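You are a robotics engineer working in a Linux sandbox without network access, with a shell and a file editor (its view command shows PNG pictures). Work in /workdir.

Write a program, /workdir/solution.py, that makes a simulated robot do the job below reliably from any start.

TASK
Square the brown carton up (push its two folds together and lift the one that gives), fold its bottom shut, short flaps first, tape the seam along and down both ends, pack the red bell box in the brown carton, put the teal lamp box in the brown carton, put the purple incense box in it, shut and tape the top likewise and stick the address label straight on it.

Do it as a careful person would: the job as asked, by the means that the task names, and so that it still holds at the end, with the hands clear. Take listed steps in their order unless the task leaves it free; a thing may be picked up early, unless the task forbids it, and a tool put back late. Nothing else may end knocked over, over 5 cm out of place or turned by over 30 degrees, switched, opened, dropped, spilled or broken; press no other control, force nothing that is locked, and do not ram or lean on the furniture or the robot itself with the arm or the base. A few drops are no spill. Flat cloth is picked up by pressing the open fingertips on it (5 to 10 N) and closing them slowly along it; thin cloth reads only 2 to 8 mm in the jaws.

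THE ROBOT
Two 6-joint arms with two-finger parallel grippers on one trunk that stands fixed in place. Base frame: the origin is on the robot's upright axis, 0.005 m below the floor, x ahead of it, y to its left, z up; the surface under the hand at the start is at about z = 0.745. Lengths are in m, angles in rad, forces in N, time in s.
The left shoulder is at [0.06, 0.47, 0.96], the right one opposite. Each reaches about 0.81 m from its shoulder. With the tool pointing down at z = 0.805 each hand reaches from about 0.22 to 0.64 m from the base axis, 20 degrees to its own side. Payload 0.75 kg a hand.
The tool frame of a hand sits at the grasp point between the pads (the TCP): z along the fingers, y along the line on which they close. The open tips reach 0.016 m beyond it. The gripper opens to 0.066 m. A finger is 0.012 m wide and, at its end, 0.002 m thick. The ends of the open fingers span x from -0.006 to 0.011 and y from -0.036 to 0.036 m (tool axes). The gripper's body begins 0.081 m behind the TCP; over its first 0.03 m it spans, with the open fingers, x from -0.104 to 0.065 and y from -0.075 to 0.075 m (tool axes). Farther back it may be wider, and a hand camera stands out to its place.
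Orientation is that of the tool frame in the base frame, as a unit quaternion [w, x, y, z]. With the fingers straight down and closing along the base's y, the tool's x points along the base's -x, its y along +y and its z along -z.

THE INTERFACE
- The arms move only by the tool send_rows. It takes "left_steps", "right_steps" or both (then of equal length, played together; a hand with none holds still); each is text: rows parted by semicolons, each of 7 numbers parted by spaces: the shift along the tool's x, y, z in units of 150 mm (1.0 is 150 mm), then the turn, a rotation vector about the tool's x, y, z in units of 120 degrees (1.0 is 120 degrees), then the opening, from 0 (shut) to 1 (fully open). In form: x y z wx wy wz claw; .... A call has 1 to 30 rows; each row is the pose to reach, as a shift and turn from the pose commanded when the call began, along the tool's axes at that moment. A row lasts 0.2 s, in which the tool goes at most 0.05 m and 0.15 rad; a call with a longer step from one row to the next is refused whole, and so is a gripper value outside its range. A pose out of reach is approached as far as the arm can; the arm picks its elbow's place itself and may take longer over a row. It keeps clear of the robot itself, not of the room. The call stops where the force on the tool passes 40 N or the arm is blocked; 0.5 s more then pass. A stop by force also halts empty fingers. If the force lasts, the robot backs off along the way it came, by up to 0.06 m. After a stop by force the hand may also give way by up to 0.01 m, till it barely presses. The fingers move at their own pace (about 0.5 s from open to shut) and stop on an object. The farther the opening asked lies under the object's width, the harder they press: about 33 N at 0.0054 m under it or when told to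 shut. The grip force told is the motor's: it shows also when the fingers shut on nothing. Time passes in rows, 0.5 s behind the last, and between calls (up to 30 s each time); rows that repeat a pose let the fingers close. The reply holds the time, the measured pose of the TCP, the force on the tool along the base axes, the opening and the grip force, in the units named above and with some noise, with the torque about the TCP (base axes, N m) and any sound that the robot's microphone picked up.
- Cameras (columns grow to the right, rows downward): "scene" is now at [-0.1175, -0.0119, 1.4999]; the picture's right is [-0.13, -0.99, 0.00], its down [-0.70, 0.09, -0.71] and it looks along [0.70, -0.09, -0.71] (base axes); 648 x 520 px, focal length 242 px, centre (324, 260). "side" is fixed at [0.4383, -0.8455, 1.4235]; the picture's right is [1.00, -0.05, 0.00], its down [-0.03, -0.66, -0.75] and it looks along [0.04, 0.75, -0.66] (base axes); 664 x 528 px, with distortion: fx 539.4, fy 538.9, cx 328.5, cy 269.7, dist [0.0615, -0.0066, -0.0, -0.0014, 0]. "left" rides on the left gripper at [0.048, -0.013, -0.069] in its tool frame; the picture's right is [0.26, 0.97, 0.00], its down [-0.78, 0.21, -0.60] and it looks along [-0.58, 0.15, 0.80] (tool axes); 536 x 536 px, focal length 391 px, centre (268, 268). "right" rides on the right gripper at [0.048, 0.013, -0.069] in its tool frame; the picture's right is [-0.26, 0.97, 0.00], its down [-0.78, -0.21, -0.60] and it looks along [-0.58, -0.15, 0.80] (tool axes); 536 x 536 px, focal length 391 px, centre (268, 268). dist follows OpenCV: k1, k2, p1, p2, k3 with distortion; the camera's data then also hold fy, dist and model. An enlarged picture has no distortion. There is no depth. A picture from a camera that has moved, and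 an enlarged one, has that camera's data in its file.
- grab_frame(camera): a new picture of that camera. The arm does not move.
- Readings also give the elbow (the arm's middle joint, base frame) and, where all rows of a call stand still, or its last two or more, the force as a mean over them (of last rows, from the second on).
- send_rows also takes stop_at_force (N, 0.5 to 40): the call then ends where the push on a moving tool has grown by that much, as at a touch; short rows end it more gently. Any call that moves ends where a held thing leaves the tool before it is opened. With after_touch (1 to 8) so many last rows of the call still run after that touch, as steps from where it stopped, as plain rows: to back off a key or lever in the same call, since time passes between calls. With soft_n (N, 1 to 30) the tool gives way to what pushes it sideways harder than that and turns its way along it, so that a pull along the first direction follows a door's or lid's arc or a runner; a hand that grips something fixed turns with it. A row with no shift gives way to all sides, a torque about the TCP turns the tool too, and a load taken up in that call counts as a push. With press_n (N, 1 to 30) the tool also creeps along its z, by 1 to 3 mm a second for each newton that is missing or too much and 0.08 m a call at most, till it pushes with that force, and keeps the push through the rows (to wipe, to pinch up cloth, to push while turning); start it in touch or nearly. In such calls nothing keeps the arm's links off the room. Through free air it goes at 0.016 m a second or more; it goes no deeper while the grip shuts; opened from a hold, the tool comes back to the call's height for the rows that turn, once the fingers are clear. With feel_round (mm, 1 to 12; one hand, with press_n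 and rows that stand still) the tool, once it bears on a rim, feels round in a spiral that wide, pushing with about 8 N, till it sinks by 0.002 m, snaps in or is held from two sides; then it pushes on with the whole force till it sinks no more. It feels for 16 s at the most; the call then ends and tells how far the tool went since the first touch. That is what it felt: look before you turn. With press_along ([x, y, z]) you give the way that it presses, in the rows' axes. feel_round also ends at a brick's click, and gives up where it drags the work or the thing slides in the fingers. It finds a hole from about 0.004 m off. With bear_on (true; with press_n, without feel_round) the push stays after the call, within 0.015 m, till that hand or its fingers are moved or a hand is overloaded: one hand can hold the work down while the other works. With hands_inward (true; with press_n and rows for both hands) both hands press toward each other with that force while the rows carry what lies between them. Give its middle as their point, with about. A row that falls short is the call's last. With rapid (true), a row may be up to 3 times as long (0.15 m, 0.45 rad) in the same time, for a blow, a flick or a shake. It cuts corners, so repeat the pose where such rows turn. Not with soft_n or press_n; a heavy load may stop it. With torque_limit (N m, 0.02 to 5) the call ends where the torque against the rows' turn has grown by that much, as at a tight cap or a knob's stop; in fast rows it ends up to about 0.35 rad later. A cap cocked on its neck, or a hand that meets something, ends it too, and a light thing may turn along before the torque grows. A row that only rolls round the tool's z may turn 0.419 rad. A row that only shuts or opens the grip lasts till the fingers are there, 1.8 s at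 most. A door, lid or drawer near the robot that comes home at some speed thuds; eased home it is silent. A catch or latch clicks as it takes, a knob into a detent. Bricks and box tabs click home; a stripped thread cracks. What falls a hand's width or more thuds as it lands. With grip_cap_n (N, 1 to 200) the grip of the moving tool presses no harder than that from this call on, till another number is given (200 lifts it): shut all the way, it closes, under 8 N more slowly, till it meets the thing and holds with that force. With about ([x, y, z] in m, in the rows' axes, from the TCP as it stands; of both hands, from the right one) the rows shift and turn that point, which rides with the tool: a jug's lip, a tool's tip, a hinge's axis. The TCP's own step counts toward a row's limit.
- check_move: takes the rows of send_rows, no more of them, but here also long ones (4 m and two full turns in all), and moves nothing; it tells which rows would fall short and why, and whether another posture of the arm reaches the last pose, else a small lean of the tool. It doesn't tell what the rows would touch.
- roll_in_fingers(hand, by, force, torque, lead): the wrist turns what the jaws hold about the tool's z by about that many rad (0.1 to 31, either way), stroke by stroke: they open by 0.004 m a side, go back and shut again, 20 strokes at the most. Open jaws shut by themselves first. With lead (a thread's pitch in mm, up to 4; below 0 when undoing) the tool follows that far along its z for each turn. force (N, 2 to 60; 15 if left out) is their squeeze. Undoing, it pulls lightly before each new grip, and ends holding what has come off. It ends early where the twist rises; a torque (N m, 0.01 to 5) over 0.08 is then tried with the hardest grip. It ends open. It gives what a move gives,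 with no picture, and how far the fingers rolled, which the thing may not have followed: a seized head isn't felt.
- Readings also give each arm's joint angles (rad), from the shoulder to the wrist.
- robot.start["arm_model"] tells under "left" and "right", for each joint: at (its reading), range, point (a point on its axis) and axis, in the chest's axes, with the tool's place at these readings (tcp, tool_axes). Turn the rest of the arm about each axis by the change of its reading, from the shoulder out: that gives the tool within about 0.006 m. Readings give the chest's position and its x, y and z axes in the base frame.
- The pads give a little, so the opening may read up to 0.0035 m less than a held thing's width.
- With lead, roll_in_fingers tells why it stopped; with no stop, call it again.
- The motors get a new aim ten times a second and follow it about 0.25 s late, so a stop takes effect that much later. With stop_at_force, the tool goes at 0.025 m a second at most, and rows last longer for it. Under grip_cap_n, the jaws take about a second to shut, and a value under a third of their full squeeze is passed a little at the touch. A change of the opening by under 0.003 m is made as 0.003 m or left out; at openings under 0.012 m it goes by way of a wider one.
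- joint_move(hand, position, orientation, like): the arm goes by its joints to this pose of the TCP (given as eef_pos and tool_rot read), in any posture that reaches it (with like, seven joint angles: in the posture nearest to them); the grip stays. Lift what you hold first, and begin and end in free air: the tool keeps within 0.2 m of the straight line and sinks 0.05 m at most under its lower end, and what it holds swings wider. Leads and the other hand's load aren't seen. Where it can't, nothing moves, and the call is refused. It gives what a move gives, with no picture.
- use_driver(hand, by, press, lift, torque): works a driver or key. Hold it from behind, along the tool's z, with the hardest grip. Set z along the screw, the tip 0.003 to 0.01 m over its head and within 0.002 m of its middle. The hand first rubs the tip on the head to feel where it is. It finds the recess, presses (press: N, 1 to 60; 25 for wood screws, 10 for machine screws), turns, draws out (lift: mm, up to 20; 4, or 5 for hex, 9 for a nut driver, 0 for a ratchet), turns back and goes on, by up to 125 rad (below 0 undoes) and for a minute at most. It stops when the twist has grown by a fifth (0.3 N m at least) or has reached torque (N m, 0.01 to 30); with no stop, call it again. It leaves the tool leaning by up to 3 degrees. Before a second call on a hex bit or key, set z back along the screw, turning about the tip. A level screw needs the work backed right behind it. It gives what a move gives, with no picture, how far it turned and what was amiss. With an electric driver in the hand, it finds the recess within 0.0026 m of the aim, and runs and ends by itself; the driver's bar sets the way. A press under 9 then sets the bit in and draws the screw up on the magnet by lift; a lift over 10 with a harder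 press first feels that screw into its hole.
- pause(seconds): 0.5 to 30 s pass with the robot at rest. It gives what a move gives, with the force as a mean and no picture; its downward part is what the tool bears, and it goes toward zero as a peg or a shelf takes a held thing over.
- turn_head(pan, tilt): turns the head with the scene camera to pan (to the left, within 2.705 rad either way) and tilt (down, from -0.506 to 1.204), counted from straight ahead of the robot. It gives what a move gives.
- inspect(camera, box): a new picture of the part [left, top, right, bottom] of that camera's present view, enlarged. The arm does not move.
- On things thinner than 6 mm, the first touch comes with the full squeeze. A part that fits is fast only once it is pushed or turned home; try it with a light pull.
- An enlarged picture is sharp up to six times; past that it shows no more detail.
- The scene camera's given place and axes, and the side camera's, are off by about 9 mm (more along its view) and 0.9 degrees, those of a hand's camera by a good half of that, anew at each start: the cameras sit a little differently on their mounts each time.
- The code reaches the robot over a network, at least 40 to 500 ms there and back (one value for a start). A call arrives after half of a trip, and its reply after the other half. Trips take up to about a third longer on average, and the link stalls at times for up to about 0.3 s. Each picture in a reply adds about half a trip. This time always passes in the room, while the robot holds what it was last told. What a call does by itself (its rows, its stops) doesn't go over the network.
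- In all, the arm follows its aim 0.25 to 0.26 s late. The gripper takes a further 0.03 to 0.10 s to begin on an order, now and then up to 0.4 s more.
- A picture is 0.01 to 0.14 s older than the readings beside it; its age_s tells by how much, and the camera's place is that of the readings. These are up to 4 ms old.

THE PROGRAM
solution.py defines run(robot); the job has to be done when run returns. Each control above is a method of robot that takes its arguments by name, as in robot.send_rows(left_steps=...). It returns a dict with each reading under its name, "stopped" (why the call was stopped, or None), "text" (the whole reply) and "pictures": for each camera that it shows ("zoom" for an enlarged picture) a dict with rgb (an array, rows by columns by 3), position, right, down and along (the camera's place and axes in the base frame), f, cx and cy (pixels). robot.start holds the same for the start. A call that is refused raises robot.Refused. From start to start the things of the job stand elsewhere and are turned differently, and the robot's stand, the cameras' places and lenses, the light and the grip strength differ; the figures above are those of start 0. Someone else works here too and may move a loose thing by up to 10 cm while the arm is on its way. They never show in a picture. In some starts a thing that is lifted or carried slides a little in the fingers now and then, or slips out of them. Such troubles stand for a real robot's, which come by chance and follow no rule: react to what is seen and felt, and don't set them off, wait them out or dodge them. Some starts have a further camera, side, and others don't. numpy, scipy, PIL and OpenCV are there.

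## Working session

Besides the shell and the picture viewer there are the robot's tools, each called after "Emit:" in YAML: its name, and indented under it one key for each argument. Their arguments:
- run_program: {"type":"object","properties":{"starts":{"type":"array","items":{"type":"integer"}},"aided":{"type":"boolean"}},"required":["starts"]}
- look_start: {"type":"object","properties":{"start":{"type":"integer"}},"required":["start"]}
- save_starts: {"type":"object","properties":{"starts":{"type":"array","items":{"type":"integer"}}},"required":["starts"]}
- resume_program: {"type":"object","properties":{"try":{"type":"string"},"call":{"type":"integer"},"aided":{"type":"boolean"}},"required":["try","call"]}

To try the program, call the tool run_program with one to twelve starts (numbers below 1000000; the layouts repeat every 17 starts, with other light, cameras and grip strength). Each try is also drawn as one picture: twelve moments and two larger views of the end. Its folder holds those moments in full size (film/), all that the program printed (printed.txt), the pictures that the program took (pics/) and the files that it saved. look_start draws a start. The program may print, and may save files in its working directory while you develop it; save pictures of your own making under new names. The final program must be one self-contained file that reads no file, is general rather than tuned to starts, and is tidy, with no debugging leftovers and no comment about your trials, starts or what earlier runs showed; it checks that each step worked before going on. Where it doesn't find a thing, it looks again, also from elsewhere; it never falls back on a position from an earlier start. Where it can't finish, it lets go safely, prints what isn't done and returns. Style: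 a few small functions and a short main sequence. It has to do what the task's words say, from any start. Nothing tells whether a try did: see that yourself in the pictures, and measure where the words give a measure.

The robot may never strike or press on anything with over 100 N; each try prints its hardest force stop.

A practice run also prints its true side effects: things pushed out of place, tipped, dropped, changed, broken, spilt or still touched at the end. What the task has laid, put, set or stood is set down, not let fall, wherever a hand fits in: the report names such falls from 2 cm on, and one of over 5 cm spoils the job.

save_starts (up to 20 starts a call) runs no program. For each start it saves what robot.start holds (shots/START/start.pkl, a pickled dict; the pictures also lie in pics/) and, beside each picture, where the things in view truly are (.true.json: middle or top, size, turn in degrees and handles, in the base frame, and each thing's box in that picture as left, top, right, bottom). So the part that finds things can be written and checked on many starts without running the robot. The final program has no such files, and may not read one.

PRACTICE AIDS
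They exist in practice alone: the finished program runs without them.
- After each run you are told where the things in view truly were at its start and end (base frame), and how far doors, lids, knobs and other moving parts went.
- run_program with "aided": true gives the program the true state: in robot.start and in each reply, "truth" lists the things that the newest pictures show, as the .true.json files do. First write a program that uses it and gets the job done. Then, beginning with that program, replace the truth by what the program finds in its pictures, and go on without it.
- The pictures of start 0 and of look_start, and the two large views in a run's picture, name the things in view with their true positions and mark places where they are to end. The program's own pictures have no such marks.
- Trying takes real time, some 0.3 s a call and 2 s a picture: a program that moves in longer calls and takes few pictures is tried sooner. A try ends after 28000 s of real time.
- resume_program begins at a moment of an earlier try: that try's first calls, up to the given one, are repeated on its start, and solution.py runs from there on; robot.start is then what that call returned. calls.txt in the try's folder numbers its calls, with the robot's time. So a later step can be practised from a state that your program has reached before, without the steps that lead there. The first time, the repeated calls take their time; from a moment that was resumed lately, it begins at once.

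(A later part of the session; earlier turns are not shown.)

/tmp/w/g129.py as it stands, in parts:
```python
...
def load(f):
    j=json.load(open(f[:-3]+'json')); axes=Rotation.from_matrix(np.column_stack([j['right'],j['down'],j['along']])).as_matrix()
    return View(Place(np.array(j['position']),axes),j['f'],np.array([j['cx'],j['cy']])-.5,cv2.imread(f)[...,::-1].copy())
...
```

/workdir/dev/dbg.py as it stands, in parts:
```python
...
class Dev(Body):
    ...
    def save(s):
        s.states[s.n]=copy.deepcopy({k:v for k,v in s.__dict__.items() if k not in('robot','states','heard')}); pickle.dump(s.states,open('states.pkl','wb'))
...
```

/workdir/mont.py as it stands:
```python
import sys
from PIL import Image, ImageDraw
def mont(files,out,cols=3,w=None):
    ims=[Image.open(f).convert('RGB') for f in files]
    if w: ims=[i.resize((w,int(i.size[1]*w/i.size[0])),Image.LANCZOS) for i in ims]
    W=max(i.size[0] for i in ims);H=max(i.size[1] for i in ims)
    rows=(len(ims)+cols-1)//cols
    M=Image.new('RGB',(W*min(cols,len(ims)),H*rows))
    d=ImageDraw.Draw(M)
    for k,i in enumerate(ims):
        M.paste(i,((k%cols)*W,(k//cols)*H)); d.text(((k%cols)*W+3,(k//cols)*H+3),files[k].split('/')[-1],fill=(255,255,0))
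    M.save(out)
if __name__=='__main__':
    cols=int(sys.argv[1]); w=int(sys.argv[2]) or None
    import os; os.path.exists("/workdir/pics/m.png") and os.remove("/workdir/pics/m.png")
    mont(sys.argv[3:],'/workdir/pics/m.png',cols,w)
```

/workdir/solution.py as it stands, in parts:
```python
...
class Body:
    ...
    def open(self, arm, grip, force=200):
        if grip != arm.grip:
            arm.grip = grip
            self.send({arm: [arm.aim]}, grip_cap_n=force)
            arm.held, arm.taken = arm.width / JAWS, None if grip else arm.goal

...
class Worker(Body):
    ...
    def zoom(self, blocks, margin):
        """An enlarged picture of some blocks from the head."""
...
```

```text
truly, at the start (base frame, m): brown carton middle [0.415, -0.123, 0.748], turned -114.0 degrees; red bell box middle [0.55, 0.154, 0.796], turned -104.0 degrees; brown carton inside top [0.374, -0.105, 0.835], turned -114.0 degrees; teal lamp box middle [0.526, 0.057, 0.789], turned -104.0 degrees; purple incense box middle [0.62, 0.085, 0.777], turned -104.0 degrees; address label middle [0.402, 0.139, 0.834], turned -104.0 degrees; red tape gun middle [0.334, -0.532, 0.788], turned -14.0 degrees; tape gun board middle [0.351, -0.54, 0.753], turned -103.0 degrees; brown carton right top flap middle [0.414, -0.347, 0.751], turned to -0.0 degrees (shut 90.0, open 0.0); brown carton back top flap middle [0.432, -0.316, 0.758], turned to 0.0 degrees (shut 90.0, open 0.0); brown carton back wall middle [0.346, -0.278, 0.758], turned to 178.0 degrees (shut 90.0, open 0.0); brown carton back bottom flap middle [0.26, -0.24, 0.758], turned to 0.0 degrees (shut 90.0, open 0.0); brown carton front top flap middle [0.5, -0.161, 0.748], turned to 0.0 degrees (shut 90.0, open 0.0)
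truly, at the end (base frame, m): brown carton middle [0.449, -0.093, 0.799], turned -67.0 degrees; red bell box middle [0.406, -0.059, 0.791], turned -67.0 degrees; brown carton inside top [0.369, -0.126, 0.754], turned -67.0 degrees; teal lamp box middle [0.427, -0.113, 0.78], turned -157.0 degrees; purple incense box middle [0.328, -0.114, 0.772], turned -67.0 degrees; address label middle [0.323, -0.137, 0.852], turned -157.0 degrees; brown carton right top flap middle [0.4, -0.202, 0.844], turned to 92.2 degrees (shut 90.0, open 0.0); brown carton right wall middle [0.418, -0.241, 0.799], turned to 87.9 degrees (shut 90.0, open 0.0); red tape gun middle [0.33, -0.518, 0.788], turned 0.0 degrees; brown carton back top flap middle [0.332, -0.149, 0.85], turned to 90.2 degrees (shut 90.0, open 0.0); brown carton front top flap middle [0.409, -0.109, 0.85], turned to 90.2 degrees (shut 90.0, open 0.0); tape gun board middle [0.351, -0.54, 0.753], turned -103.0 degrees; label feeder middle [0.428, 0.133, 0.796], turned -104.0 degrees
truly, parts that move: brown carton right top flap turns from 90 (shut) to 0 (open) degrees: -0 at the start, -0 to 151.7 on the way, 92.2 at the end; brown carton back top flap turns from 90 (shut) to 0 (open) degrees: 0 at the start, -0.5 to 90.3 on the way, 90.2 at the end; brown carton back wall turns from 90 (shut) to 0 (open) degrees: 178 at the start, 45 to 178 on the way, 92.1 at the end; brown carton back bottom flap turns from 90 (shut) to 0 (open) degrees: 0 at the start, -0.7 to 90.3 on the way, 90 at the end; brown carton front top flap turns from 90 (shut) to 0 (open) degrees: 0 at the start, -0.8 to 90.3 on the way, 90.2 at the end; brown carton left top flap turns from 90 (shut) to 0 (open) degrees: 0 at the start, -0.5 to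 100.5 on the way, 89.9 at the end; brown carton left wall turns from 90 (shut) to 0 (open) degrees: 2 at the start, 2 to 135 on the way, 87.9 at the end; brown carton right bottom flap turns from 90 (shut) to 0 (open) degrees: -0 at the start, -0 to 151.5 on the way, 89.7 at the end
The carton is packed, taped and labelled.

start 148: the program ran to its end; ended at 1700 s after 528 calls; force stops 0; side effects: none; picture: runs/128_start148/film.png
truly, at the start (base frame, m): brown carton middle [0.385, -0.217, 0.735], turned -91.0 degrees; red bell box middle [0.514, 0.124, 0.783], turned -99.0 degrees; brown carton inside top [0.341, -0.217, 0.822], turned -91.0 degrees; teal lamp box middle [0.497, 0.025, 0.776], turned -99.0 degrees; purple incense box middle [0.589, 0.061, 0.764], turned -99.0 degrees; address label middle [0.367, 0.098, 0.821], turned -99.0 degrees; label feeder middle [0.393, 0.093, 0.783], turned -99.0 degrees; order board middle [0.461, 0.082, 0.74], turned -99.0 degrees; brown carton left wall middle [0.386, -0.182, 0.742], turned to 2.0 degrees (shut 90.0, open 0.0); brown carton back wall middle [0.383, -0.387, 0.745], turned to 178.0 degrees (shut 90.0, open 0.0); brown carton front top flap middle [0.479, -0.218, 0.735], turned to 0.0 degrees (shut 90.0, open 0.0); brown carton left top flap middle [0.476, -0.183, 0.742], turned to 0.0 degrees (shut 90.0, open 0.0); brown carton back top flap middle [0.477, -0.388, 0.745], turned to 0.0 degrees (shut 90.0, open 0.0); brown carton front bottom flap middle [0.292, -0.216, 0.735], turned to 0.0 degrees (shut 90.0, open 0.0); brown carton left bottom flap middle [0.296, -0.181, 0.742], turned to 0.0 degrees (shut 90.0, open 0.0); brown carton back bottom flap middle [0.29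, -0.386, 0.745], turned to 0.0 degrees (shut 90.0, open 0.0)
truly, at the end (base frame, m): brown carton middle [0.49, -0.145, 0.786], turned -69.0 degrees; red bell box middle [0.447, -0.107, 0.778], turned -69.0 degrees; brown carton inside top [0.409, -0.176, 0.741], turned -69.0 degrees; teal lamp box middle [0.466, -0.16, 0.767], turned -160.0 degrees; purple incense box middle [0.366, -0.16, 0.759], turned -69.0 degrees; address label middle [0.368, -0.183, 0.839], turned -158.0 degrees; brown carton right top flap middle [0.437, -0.252, 0.832], turned to 91.2 degrees (shut 90.0, open 0.0); brown carton right wall middle [0.454, -0.292, 0.786], turned to 88.0 degrees (shut 90.0, open 0.0); brown carton back top flap middle [0.371, -0.197, 0.837], turned to 90.2 degrees (shut 90.0, open 0.0); brown carton front top flap middle [0.45, -0.16, 0.837], turned to 90.2 degrees (shut 90.0, open 0.0); brown carton back wall middle [0.33, -0.212, 0.786], turned to 92.0 degrees (shut 90.0, open 0.0); brown carton left top flap middle [0.383, -0.104, 0.833], turned to 90.0 degrees (shut 90.0, open 0.0)
truly, parts that move: brown carton left wall turns from 90 (shut) to 0 (open) degrees: 2 at the start, 2 to 135 on the way, 88 at the end; brown carton back wall turns from 90 (shut) to 0 (open) degrees: 178 at the start, 45 to 178 on the way, 92 at the end; brown carton front top flap turns from 90 (shut) to 0 (open) degrees: 0 at the start, -0.8 to 90.3 on the way, 90.2 at the end; brown carton left top flap turns from 90 (shut) to 0 (open) degrees: 0 at the start, 0 to 100.4 on the way, 90 at the end; brown carton back top flap turns from 90 (shut) to 0 (open) degrees: 0 at the start, -1 to 90.3 on the way, 90.2 at the end; brown carton front bottom flap turns from 90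 (shut) to 0 (open) degrees: 0 at the start, -0.7 to 90.3 on the way, 90 at the end; brown carton left bottom flap turns from 90 (shut) to 0 (open) degrees: 0 at the start, 0 to 104 on the way, 89.7 at the end; brown carton back bottom flap turns from 90 (shut) to 0 (open) degrees: 0 at the start, -1.4 to 90.3 on the way, 90 at the end
The carton is packed, taped and labelled.

start 149: the program ran to its end; ended at 1656 s after 531 calls; force stops 0; side effects: none; picture: runs/128_start149/film.png
truly, at the start (base frame, m): brown carton middle [0.416, -0.18, 0.734], turned -91.0 degrees; red bell box middle [0.457, 0.137, 0.782], turned -89.0 degrees; brown carton inside top [0.371, -0.179, 0.821], turned -91.0 degrees; teal lamp box middle [0.459, 0.037, 0.774], turned -89.0 degrees; purple incense box middle [0.543, 0.088, 0.762], turned -89.0 degrees; address label middle [0.318, 0.085, 0.819], turned -89.0 degrees; label feeder middle [0.344, 0.085, 0.782], turned -89.0 degrees; order board middle [0.413, 0.086, 0.738], turned -89.0 degrees; brown carton left bottom flap middle [0.327, -0.142, 0.741], turned to 0.0 degrees (shut 90.0, open 0.0); brown carton left wall middle [0.417, -0.145, 0.741], turned to 2.0 degrees (shut 90.0, open 0.0); brown carton front bottom flap middle [0.322, -0.177, 0.734], turned to 0.0 degrees (shut 90.0, open 0.0); brown carton left top flap middle [0.507, -0.147, 0.741], turned to 0.0 degrees (shut 90.0, open 0.0); brown carton front top flap middle [0.51, -0.182, 0.734], turned to 0.0 degrees (shut 90.0, open 0.0); brown carton back bottom flap middle [0.318, -0.347, 0.744], turned to 0.0 degrees (shut 90.0, open 0.0); brown carton back wall middle [0.412, -0.35, 0.744], turned to 178.0 degrees (shut 90.0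, open 0.0); brown carton right bottom flap middle [0.321, -0.382, 0.737], turned to -0.0 degrees (shut 90.0, open 0.0)
truly, at the end (base frame, m): brown carton middle [0.46, -0.175, 0.785], turned -69.0 degrees; red bell box middle [0.417, -0.138, 0.777], turned -68.0 degrees; brown carton inside top [0.379, -0.206, 0.74], turned -69.0 degrees; teal lamp box middle [0.435, -0.196, 0.766], turned -159.0 degrees; purple incense box middle [0.338, -0.191, 0.757], turned -70.0 degrees; address label middle [0.338, -0.217, 0.837], turned -159.0 degrees; brown carton right top flap middle [0.406, -0.283, 0.831], turned to 90.4 degrees (shut 90.0, open 0.0); brown carton right wall middle [0.423, -0.323, 0.785], turned to 87.8 degrees (shut 90.0, open 0.0); brown carton back top flap middle [0.34, -0.228, 0.835], turned to 90.2 degrees (shut 90.0, open 0.0); brown carton front top flap middle [0.419, -0.191, 0.835], turned to 90.2 degrees (shut 90.0, open 0.0); brown carton left top flap middle [0.353, -0.135, 0.831], turned to 89.9 degrees (shut 90.0, open 0.0); brown carton back wall middle [0.3, -0.243, 0.785], turned to 92.2 degrees (shut 90.0, open 0.0); brown carton right bottom flap middle [0.406, -0.283, 0.738], turned to 89.7 degrees (shut 90.0, open 0.0); red tape gun middle [0.39, -0.606, 0.773], turned 10.0 degrees
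truly, parts that move: brown carton left bottom flap turns from 90 (shut) to 0 (open) degrees: 0 at the start, -0.9 to 106.9 on the way, 89.7 at the end; brown carton left wall turns from 90 (shut) to 0 (open) degrees: 2 at the start, 2 to 135 on the way, 87.8 at the end; brown carton front bottom flap turns from 90 (shut) to 0 (open) degrees: 0 at the start, -2.4 to 90.3 on the way, 90 at the end; brown carton left top flap turns from 90 (shut) to 0 (open) degrees: 0 at the start, 0 to 100.5 on the way, 89.9 at the end; brown carton front top flap turns from 90 (shut) to 0 (open) degrees: 0 at the start, -1 to 90.3 on the way, 90.2 at the end; brown carton back bottom flap turns from 90 (shut) to 0 (open) degrees: 0 at the start, -4.7 to 90.3 on the way, 90 at the end; brown carton back wall turns from 90 (shut) to 0 (open) degrees: 178 at the start, 45 to 178 on the way, 92.2 at the end; brown carton right bottom flap turns from 90 (shut) to 0 (open) degrees: -0 at the start, -0 to 149 on the way, 89.7 at the end
The carton is packed, taped and labelled.
```

```bash
cd /workdir; cmp solution.py final_v6.py && cmp solution.py runs/128_start149/solution.py && echo "solution.py is the tested v6"; python3 mont.py 4 400 $(for s in $(seq 138 149); do ls runs/128_start$s/pics/*.png | tail -1; done); cp pics/m.png pics/ends_label.png; python3 mont.py 4 400 $(for s in $(seq 138 149); do ls runs/128_start$s/pics/*.png | tail -3 | head -1; done); cp pics/m.png pics/ends_tape.png; grep -nE "truth|open\(['\"]|pickle|imwrite|print\(|start ?[0-9]|trial|debug|TODO" solution.py; sed -n '/^def flat_fits/,/^def find_item/p' solution.py
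```

```text
solution.py is the tested v6
1670:            print(f"Stopped: {trouble}. Not done: {', '.join(name for name, _ in JOB[done:])}.")
1672:    print("The carton is packed, taped and labelled.")
def flat_fits(body, view, mat):
    """Shares and edges of the flat carton in a picture whose camera may be off, most of all along its view."""
    return dict(body.fit(view, flat_shape, mat.shifted(0, 0, height), 0.06, 9)[1:] for height in np.linspace(-0.04, 0.04, 9))


def sightings(body, arm, mat):
    """The flat carton's edges as a hand's camera sees them from several sides."""
    for q in body.viewpoints(arm, mat.at(WIDE, 0), 9):
        body.swing(arm, q)
        view = body.take("grab_frame", camera=arm.name)
        with suppress(Failed):
            fits = flat_fits(body, view, mat)
            if max(fits) > 0.45:
                yield arm, arm.q, view, fits[max(fits)]
    body.park(arm)


def reconcile(adopt, spreads, edges):
    """The likeliest errors with which the views and blocks that adopt gives meet the edges; also the edges then, and their misfit."""
    def misfits(x):
        views, blocks = adopt(*x.reshape(-1, 6) * spreads)
        return np.concatenate([found.misfit(view, blocks) for found, view in zip(edges, views)])

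    x = np.zeros(np.size(spreads))
    for slack, reach in [(20, None), (3, None), (0.5, 0.002), (0.5, 0.001), (0.5, None)]:
        x = least_squares(lambda x: np.r_[slack * np.arctan(misfits(x) / slack), 2 * x], x, ftol=1e-4).x
        views, blocks = adopt(*x.reshape(-1, 6) * spreads)
        edges = [Edges(view, blocks, [], reach) for view in views] if reach else edges
    return x.reshape(-1, 6) * spreads, edges, np.median(np.abs(misfits(x)))


def calibrate_arms(body, mat):
    """Find the arms' offsets, their cameras' mounts and the carton's place that make all its pictures agree."""
    def adopt(left_offsets, right_offsets, stands, left_mount, right_mount, change):
        body.left.offsets, body.right.offsets = left_offsets, right_offsets
        body.left.stand, body.right.stand = stands.reshape(2, 3)
        body.mounts.update(left=left_mount, right=right_mount)
        return [view._replace(place=body.lens(arm, q)) for arm, q, view, _ in seen], flat_shape(mat.nudged(change))

    seen = [*sightings(body, body.right, mat), *sightings(body, body.left, mat)]
    body.check(len(seen) >= 14, "the hands' cameras do not see the carton")
    spreads = np.array([[0.01, 0.01, 0.01, 0.05, 0.05, 0.05]] * 2 + [[0.005, 0.005, 0.001] * 2]
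                       + [[0.005] * 3 + [0.006] * 3] * 2 + [[1, 1, 1, 0, 0, 1]])
    errors, _, misfit = reconcile(adopt, spreads, [edges for *_, edges in seen])
    body.check(misfit < 0.6 and (np.abs(errors) <= 5 * spreads).all(), "the cameras disagree about the carton")
    for arm in body.arms:
        arm.halt()
        body.settle(arm)
    return mat.nudged(errors[-1])


def calibrate_head(body, mat):
    """Find the head camera's mount by the carton's known place. Grain and flutes mislead, so several fits compete."""
    def adopt(mount):
        body.mounts["scene"] = mount
        return [body.corrected(view)], blocks

    blocks, spreads, mounts = flat_shape(mat), np.repeat([0.008, 0.012], 3), {}
    view = body.zoom(blocks, 0.03)
    for edges in flat_fits(body, view, mat).values():
        (mount,), (edges,), _ = reconcile(adopt, spreads, [edges])
        mounts[edges.share(body.corrected(view), blocks, 0.05)] = mount
    adopt(mounts[max(mounts)])
    body.check(max(mounts) > 0.3 and (np.abs(mounts[max(mounts)]) < 6 * spreads).all(), "the cameras disagree about the carton")


# ---------------------------------------------------------------- the table

def find_item(body, item, guess, reach=0.11):
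```

View /workdir/pics/ends_label.png

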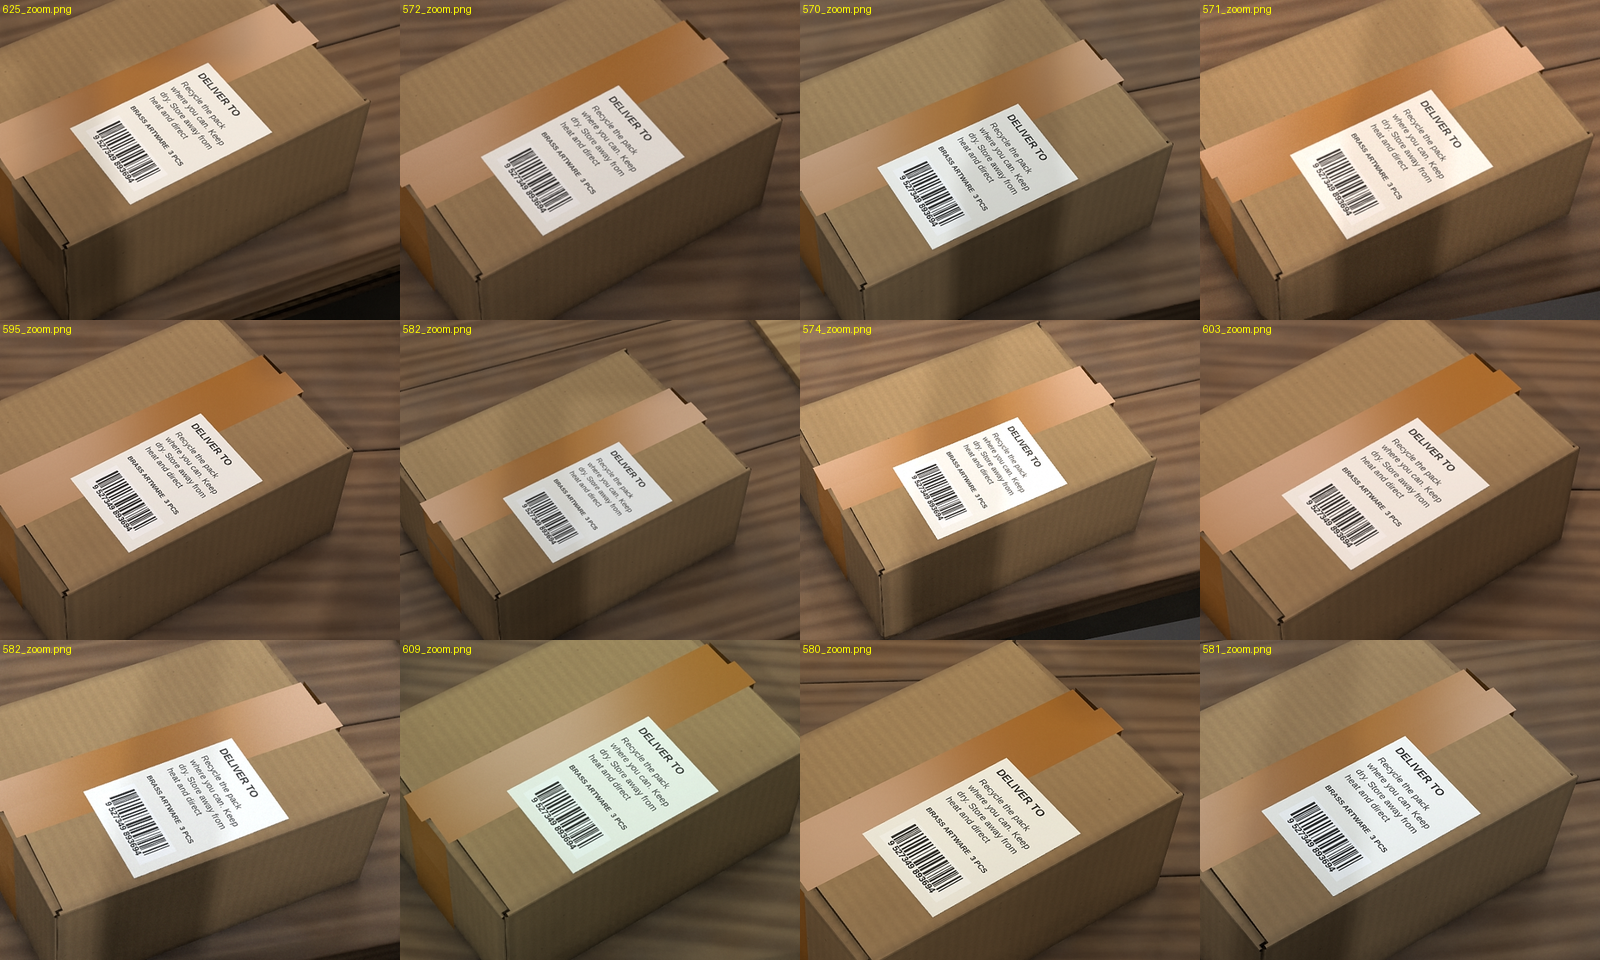

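View /workdir/pics/ends_tape.png

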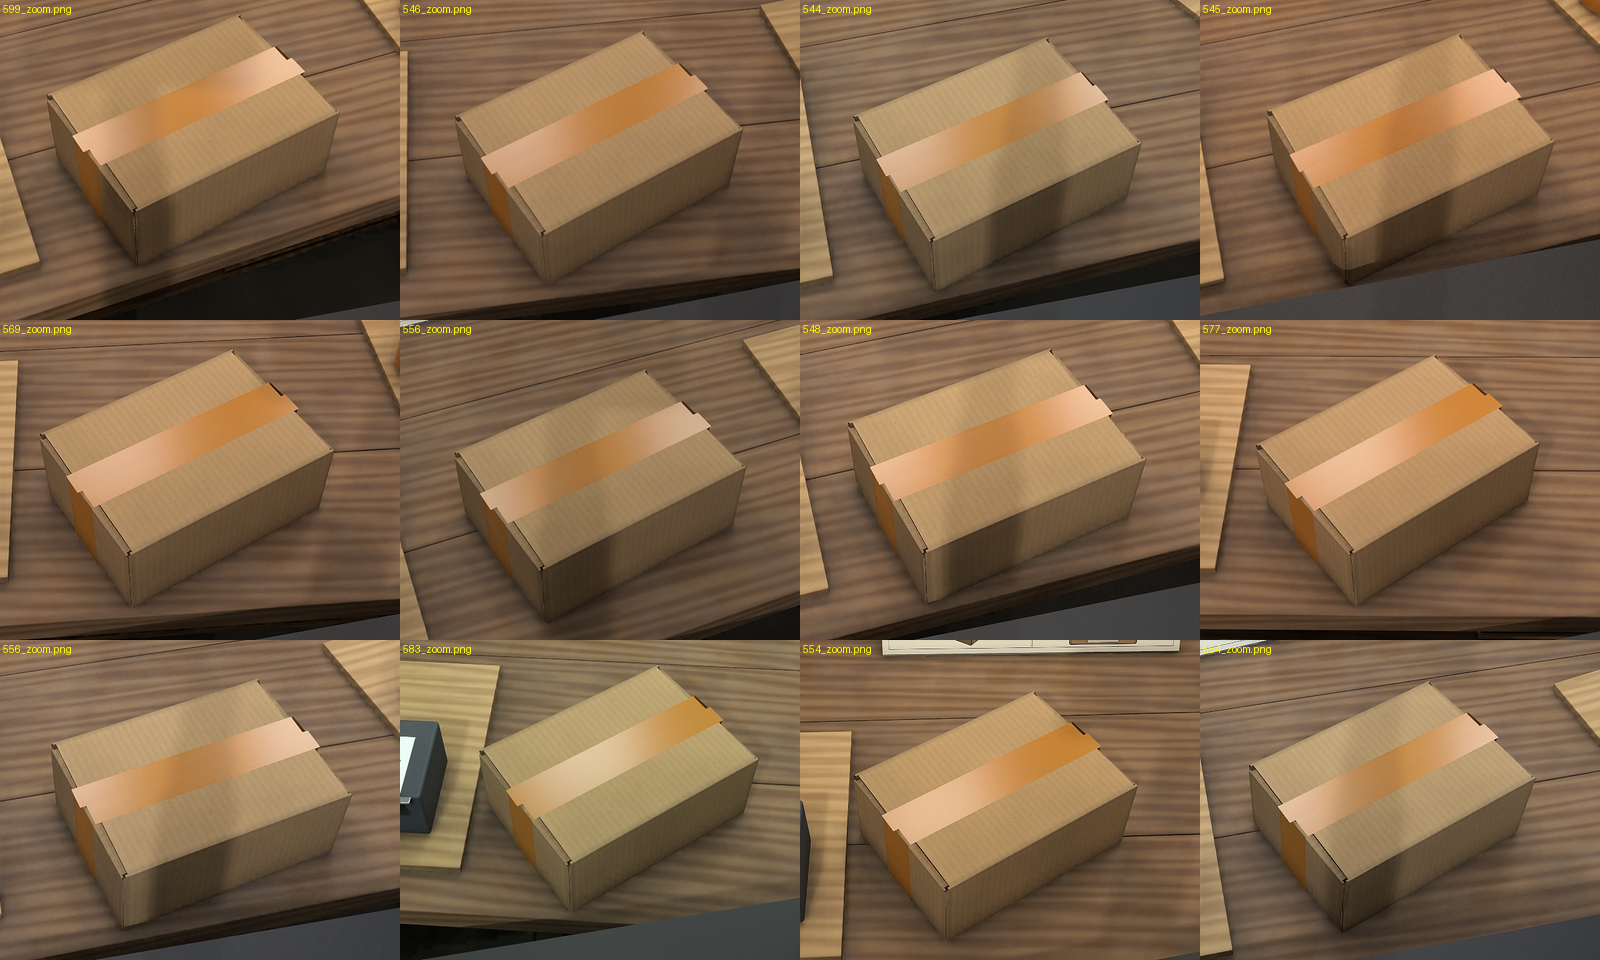

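```bash
cd /workdir && cmp solution.py runs/128_start149/solution.py && echo same && python3 - <<'E'
from PIL import Image
M=Image.new('RGB',(1600,3*250))
for i,s in enumerate(range(138,150)):
    im=Image.open(f'runs/128_start{s}/film.png'); w,h=im.size
    M.paste(im.crop((w//2,600,w,h)).resize((400,250)),(400*(i%4),250*(i//4)))
M.save('pics/sides.png')
import glob,json
out=[]
for s in range(138,150):
    F=sorted(glob.glob(f'runs/128_start{s}/pics/*zoom.json')); X=[(324-j['cx'])/j['f'] for j in (json.load(open(f)) for f in F)]
    k=next(i for i,(f,x) in enumerate(zip(F,X)) if int(f[-13:-10])>250 and x<-0.15)
    out.append(F[k-1][:-4]+'png')
open('/tmp/w/bottoms.txt','w').write(' '.join(out))
E
python3 mont.py 4 400 $(cat /tmp/w/bottoms.txt)
```

```text
same
```

View /workdir/pics/m.png

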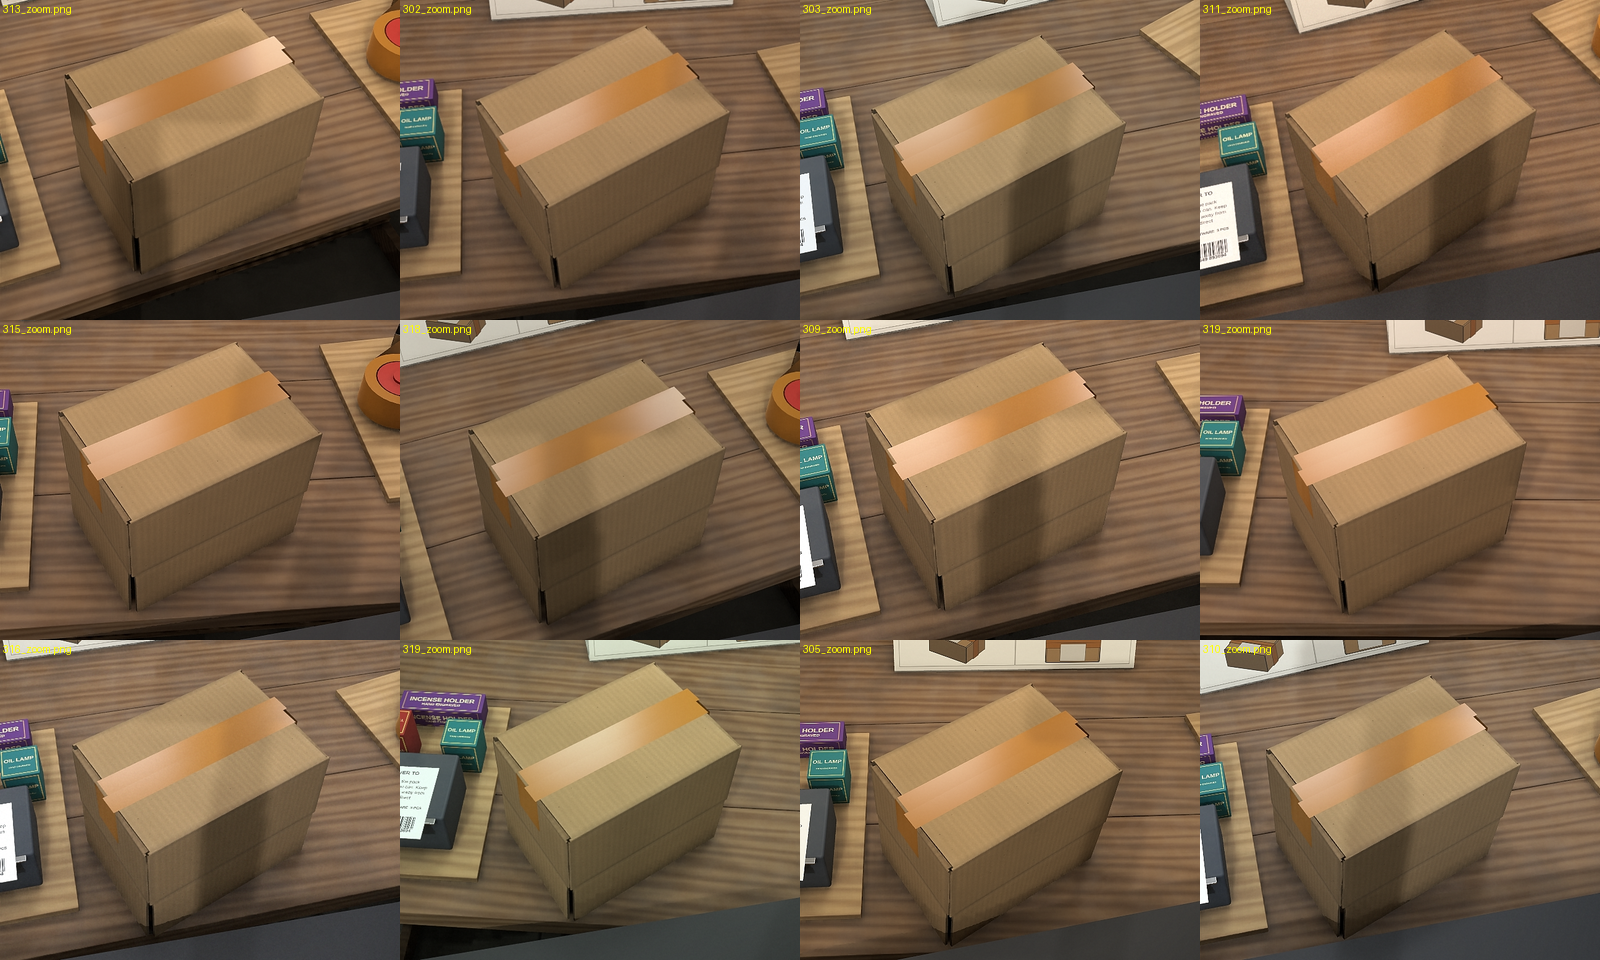

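View /workdir/pics/sides.png

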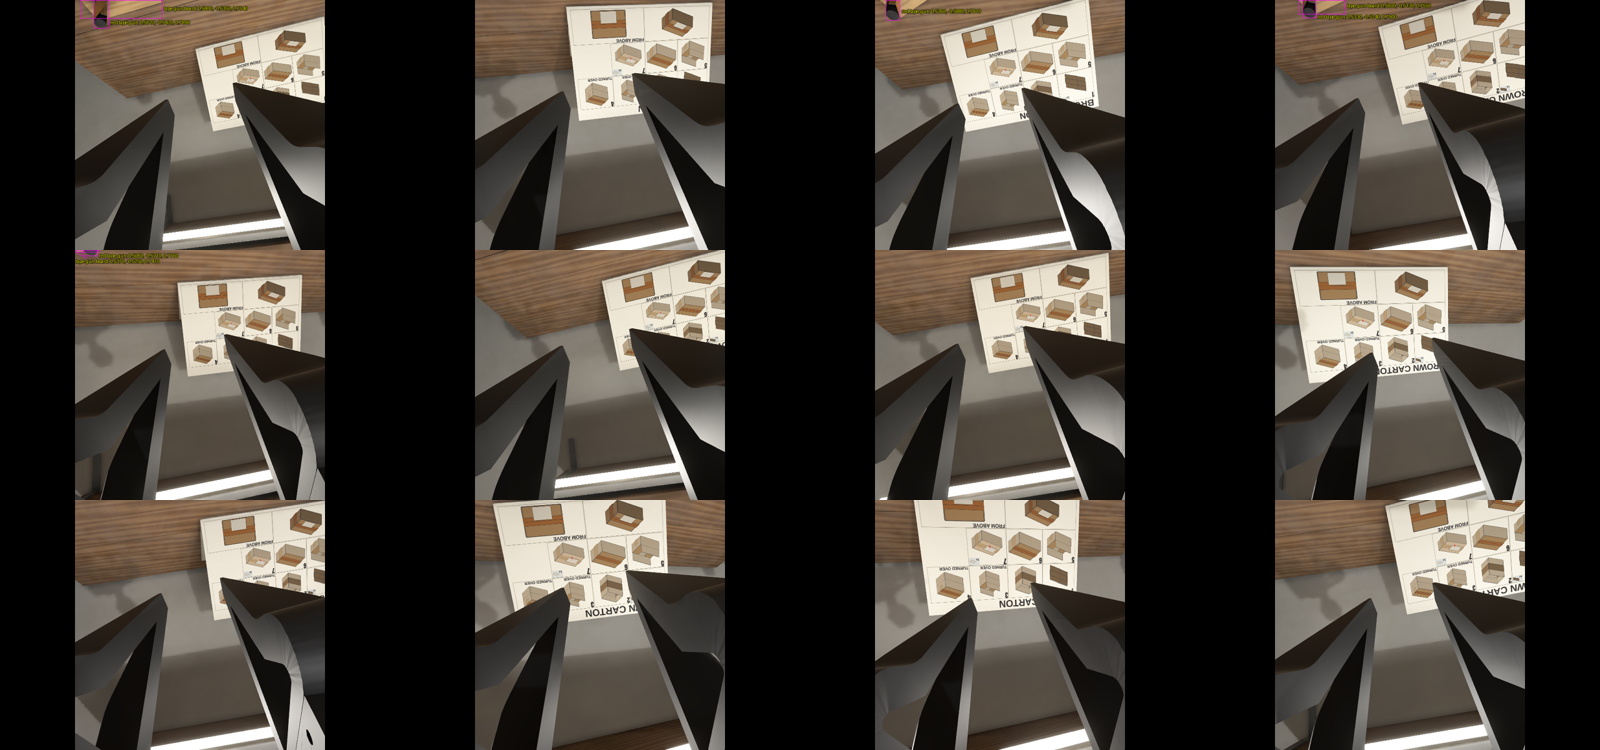

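```bash
cd /workdir && cmp solution.py final_v6.py && echo "identical to tested version" && python3 -m py_compile solution.py && echo compiles && wc -l solution.py && grep -nE "open\(|truth|pickle|imwrite|\.save\(" solution.py | head
```

```text
identical to tested version
compiles
1672 solution.py
336:        self.open(arm, min(1, max(arm.grip, arm.held) + 0.2))
375:        self.open(arm, ways[0].grip)
428:                    self.open(arm, end.grip)
451:    def open(self, arm, grip, force=200):
949:        body.open(arm, 0)
951:        body.open(arm, 1)
1024:def push_open(body, stance, force):
1217:    body.open(arm, 0.36)
1540:    body.open(arm, 0, 12)
1628:    body.open(left, 0.15)
```

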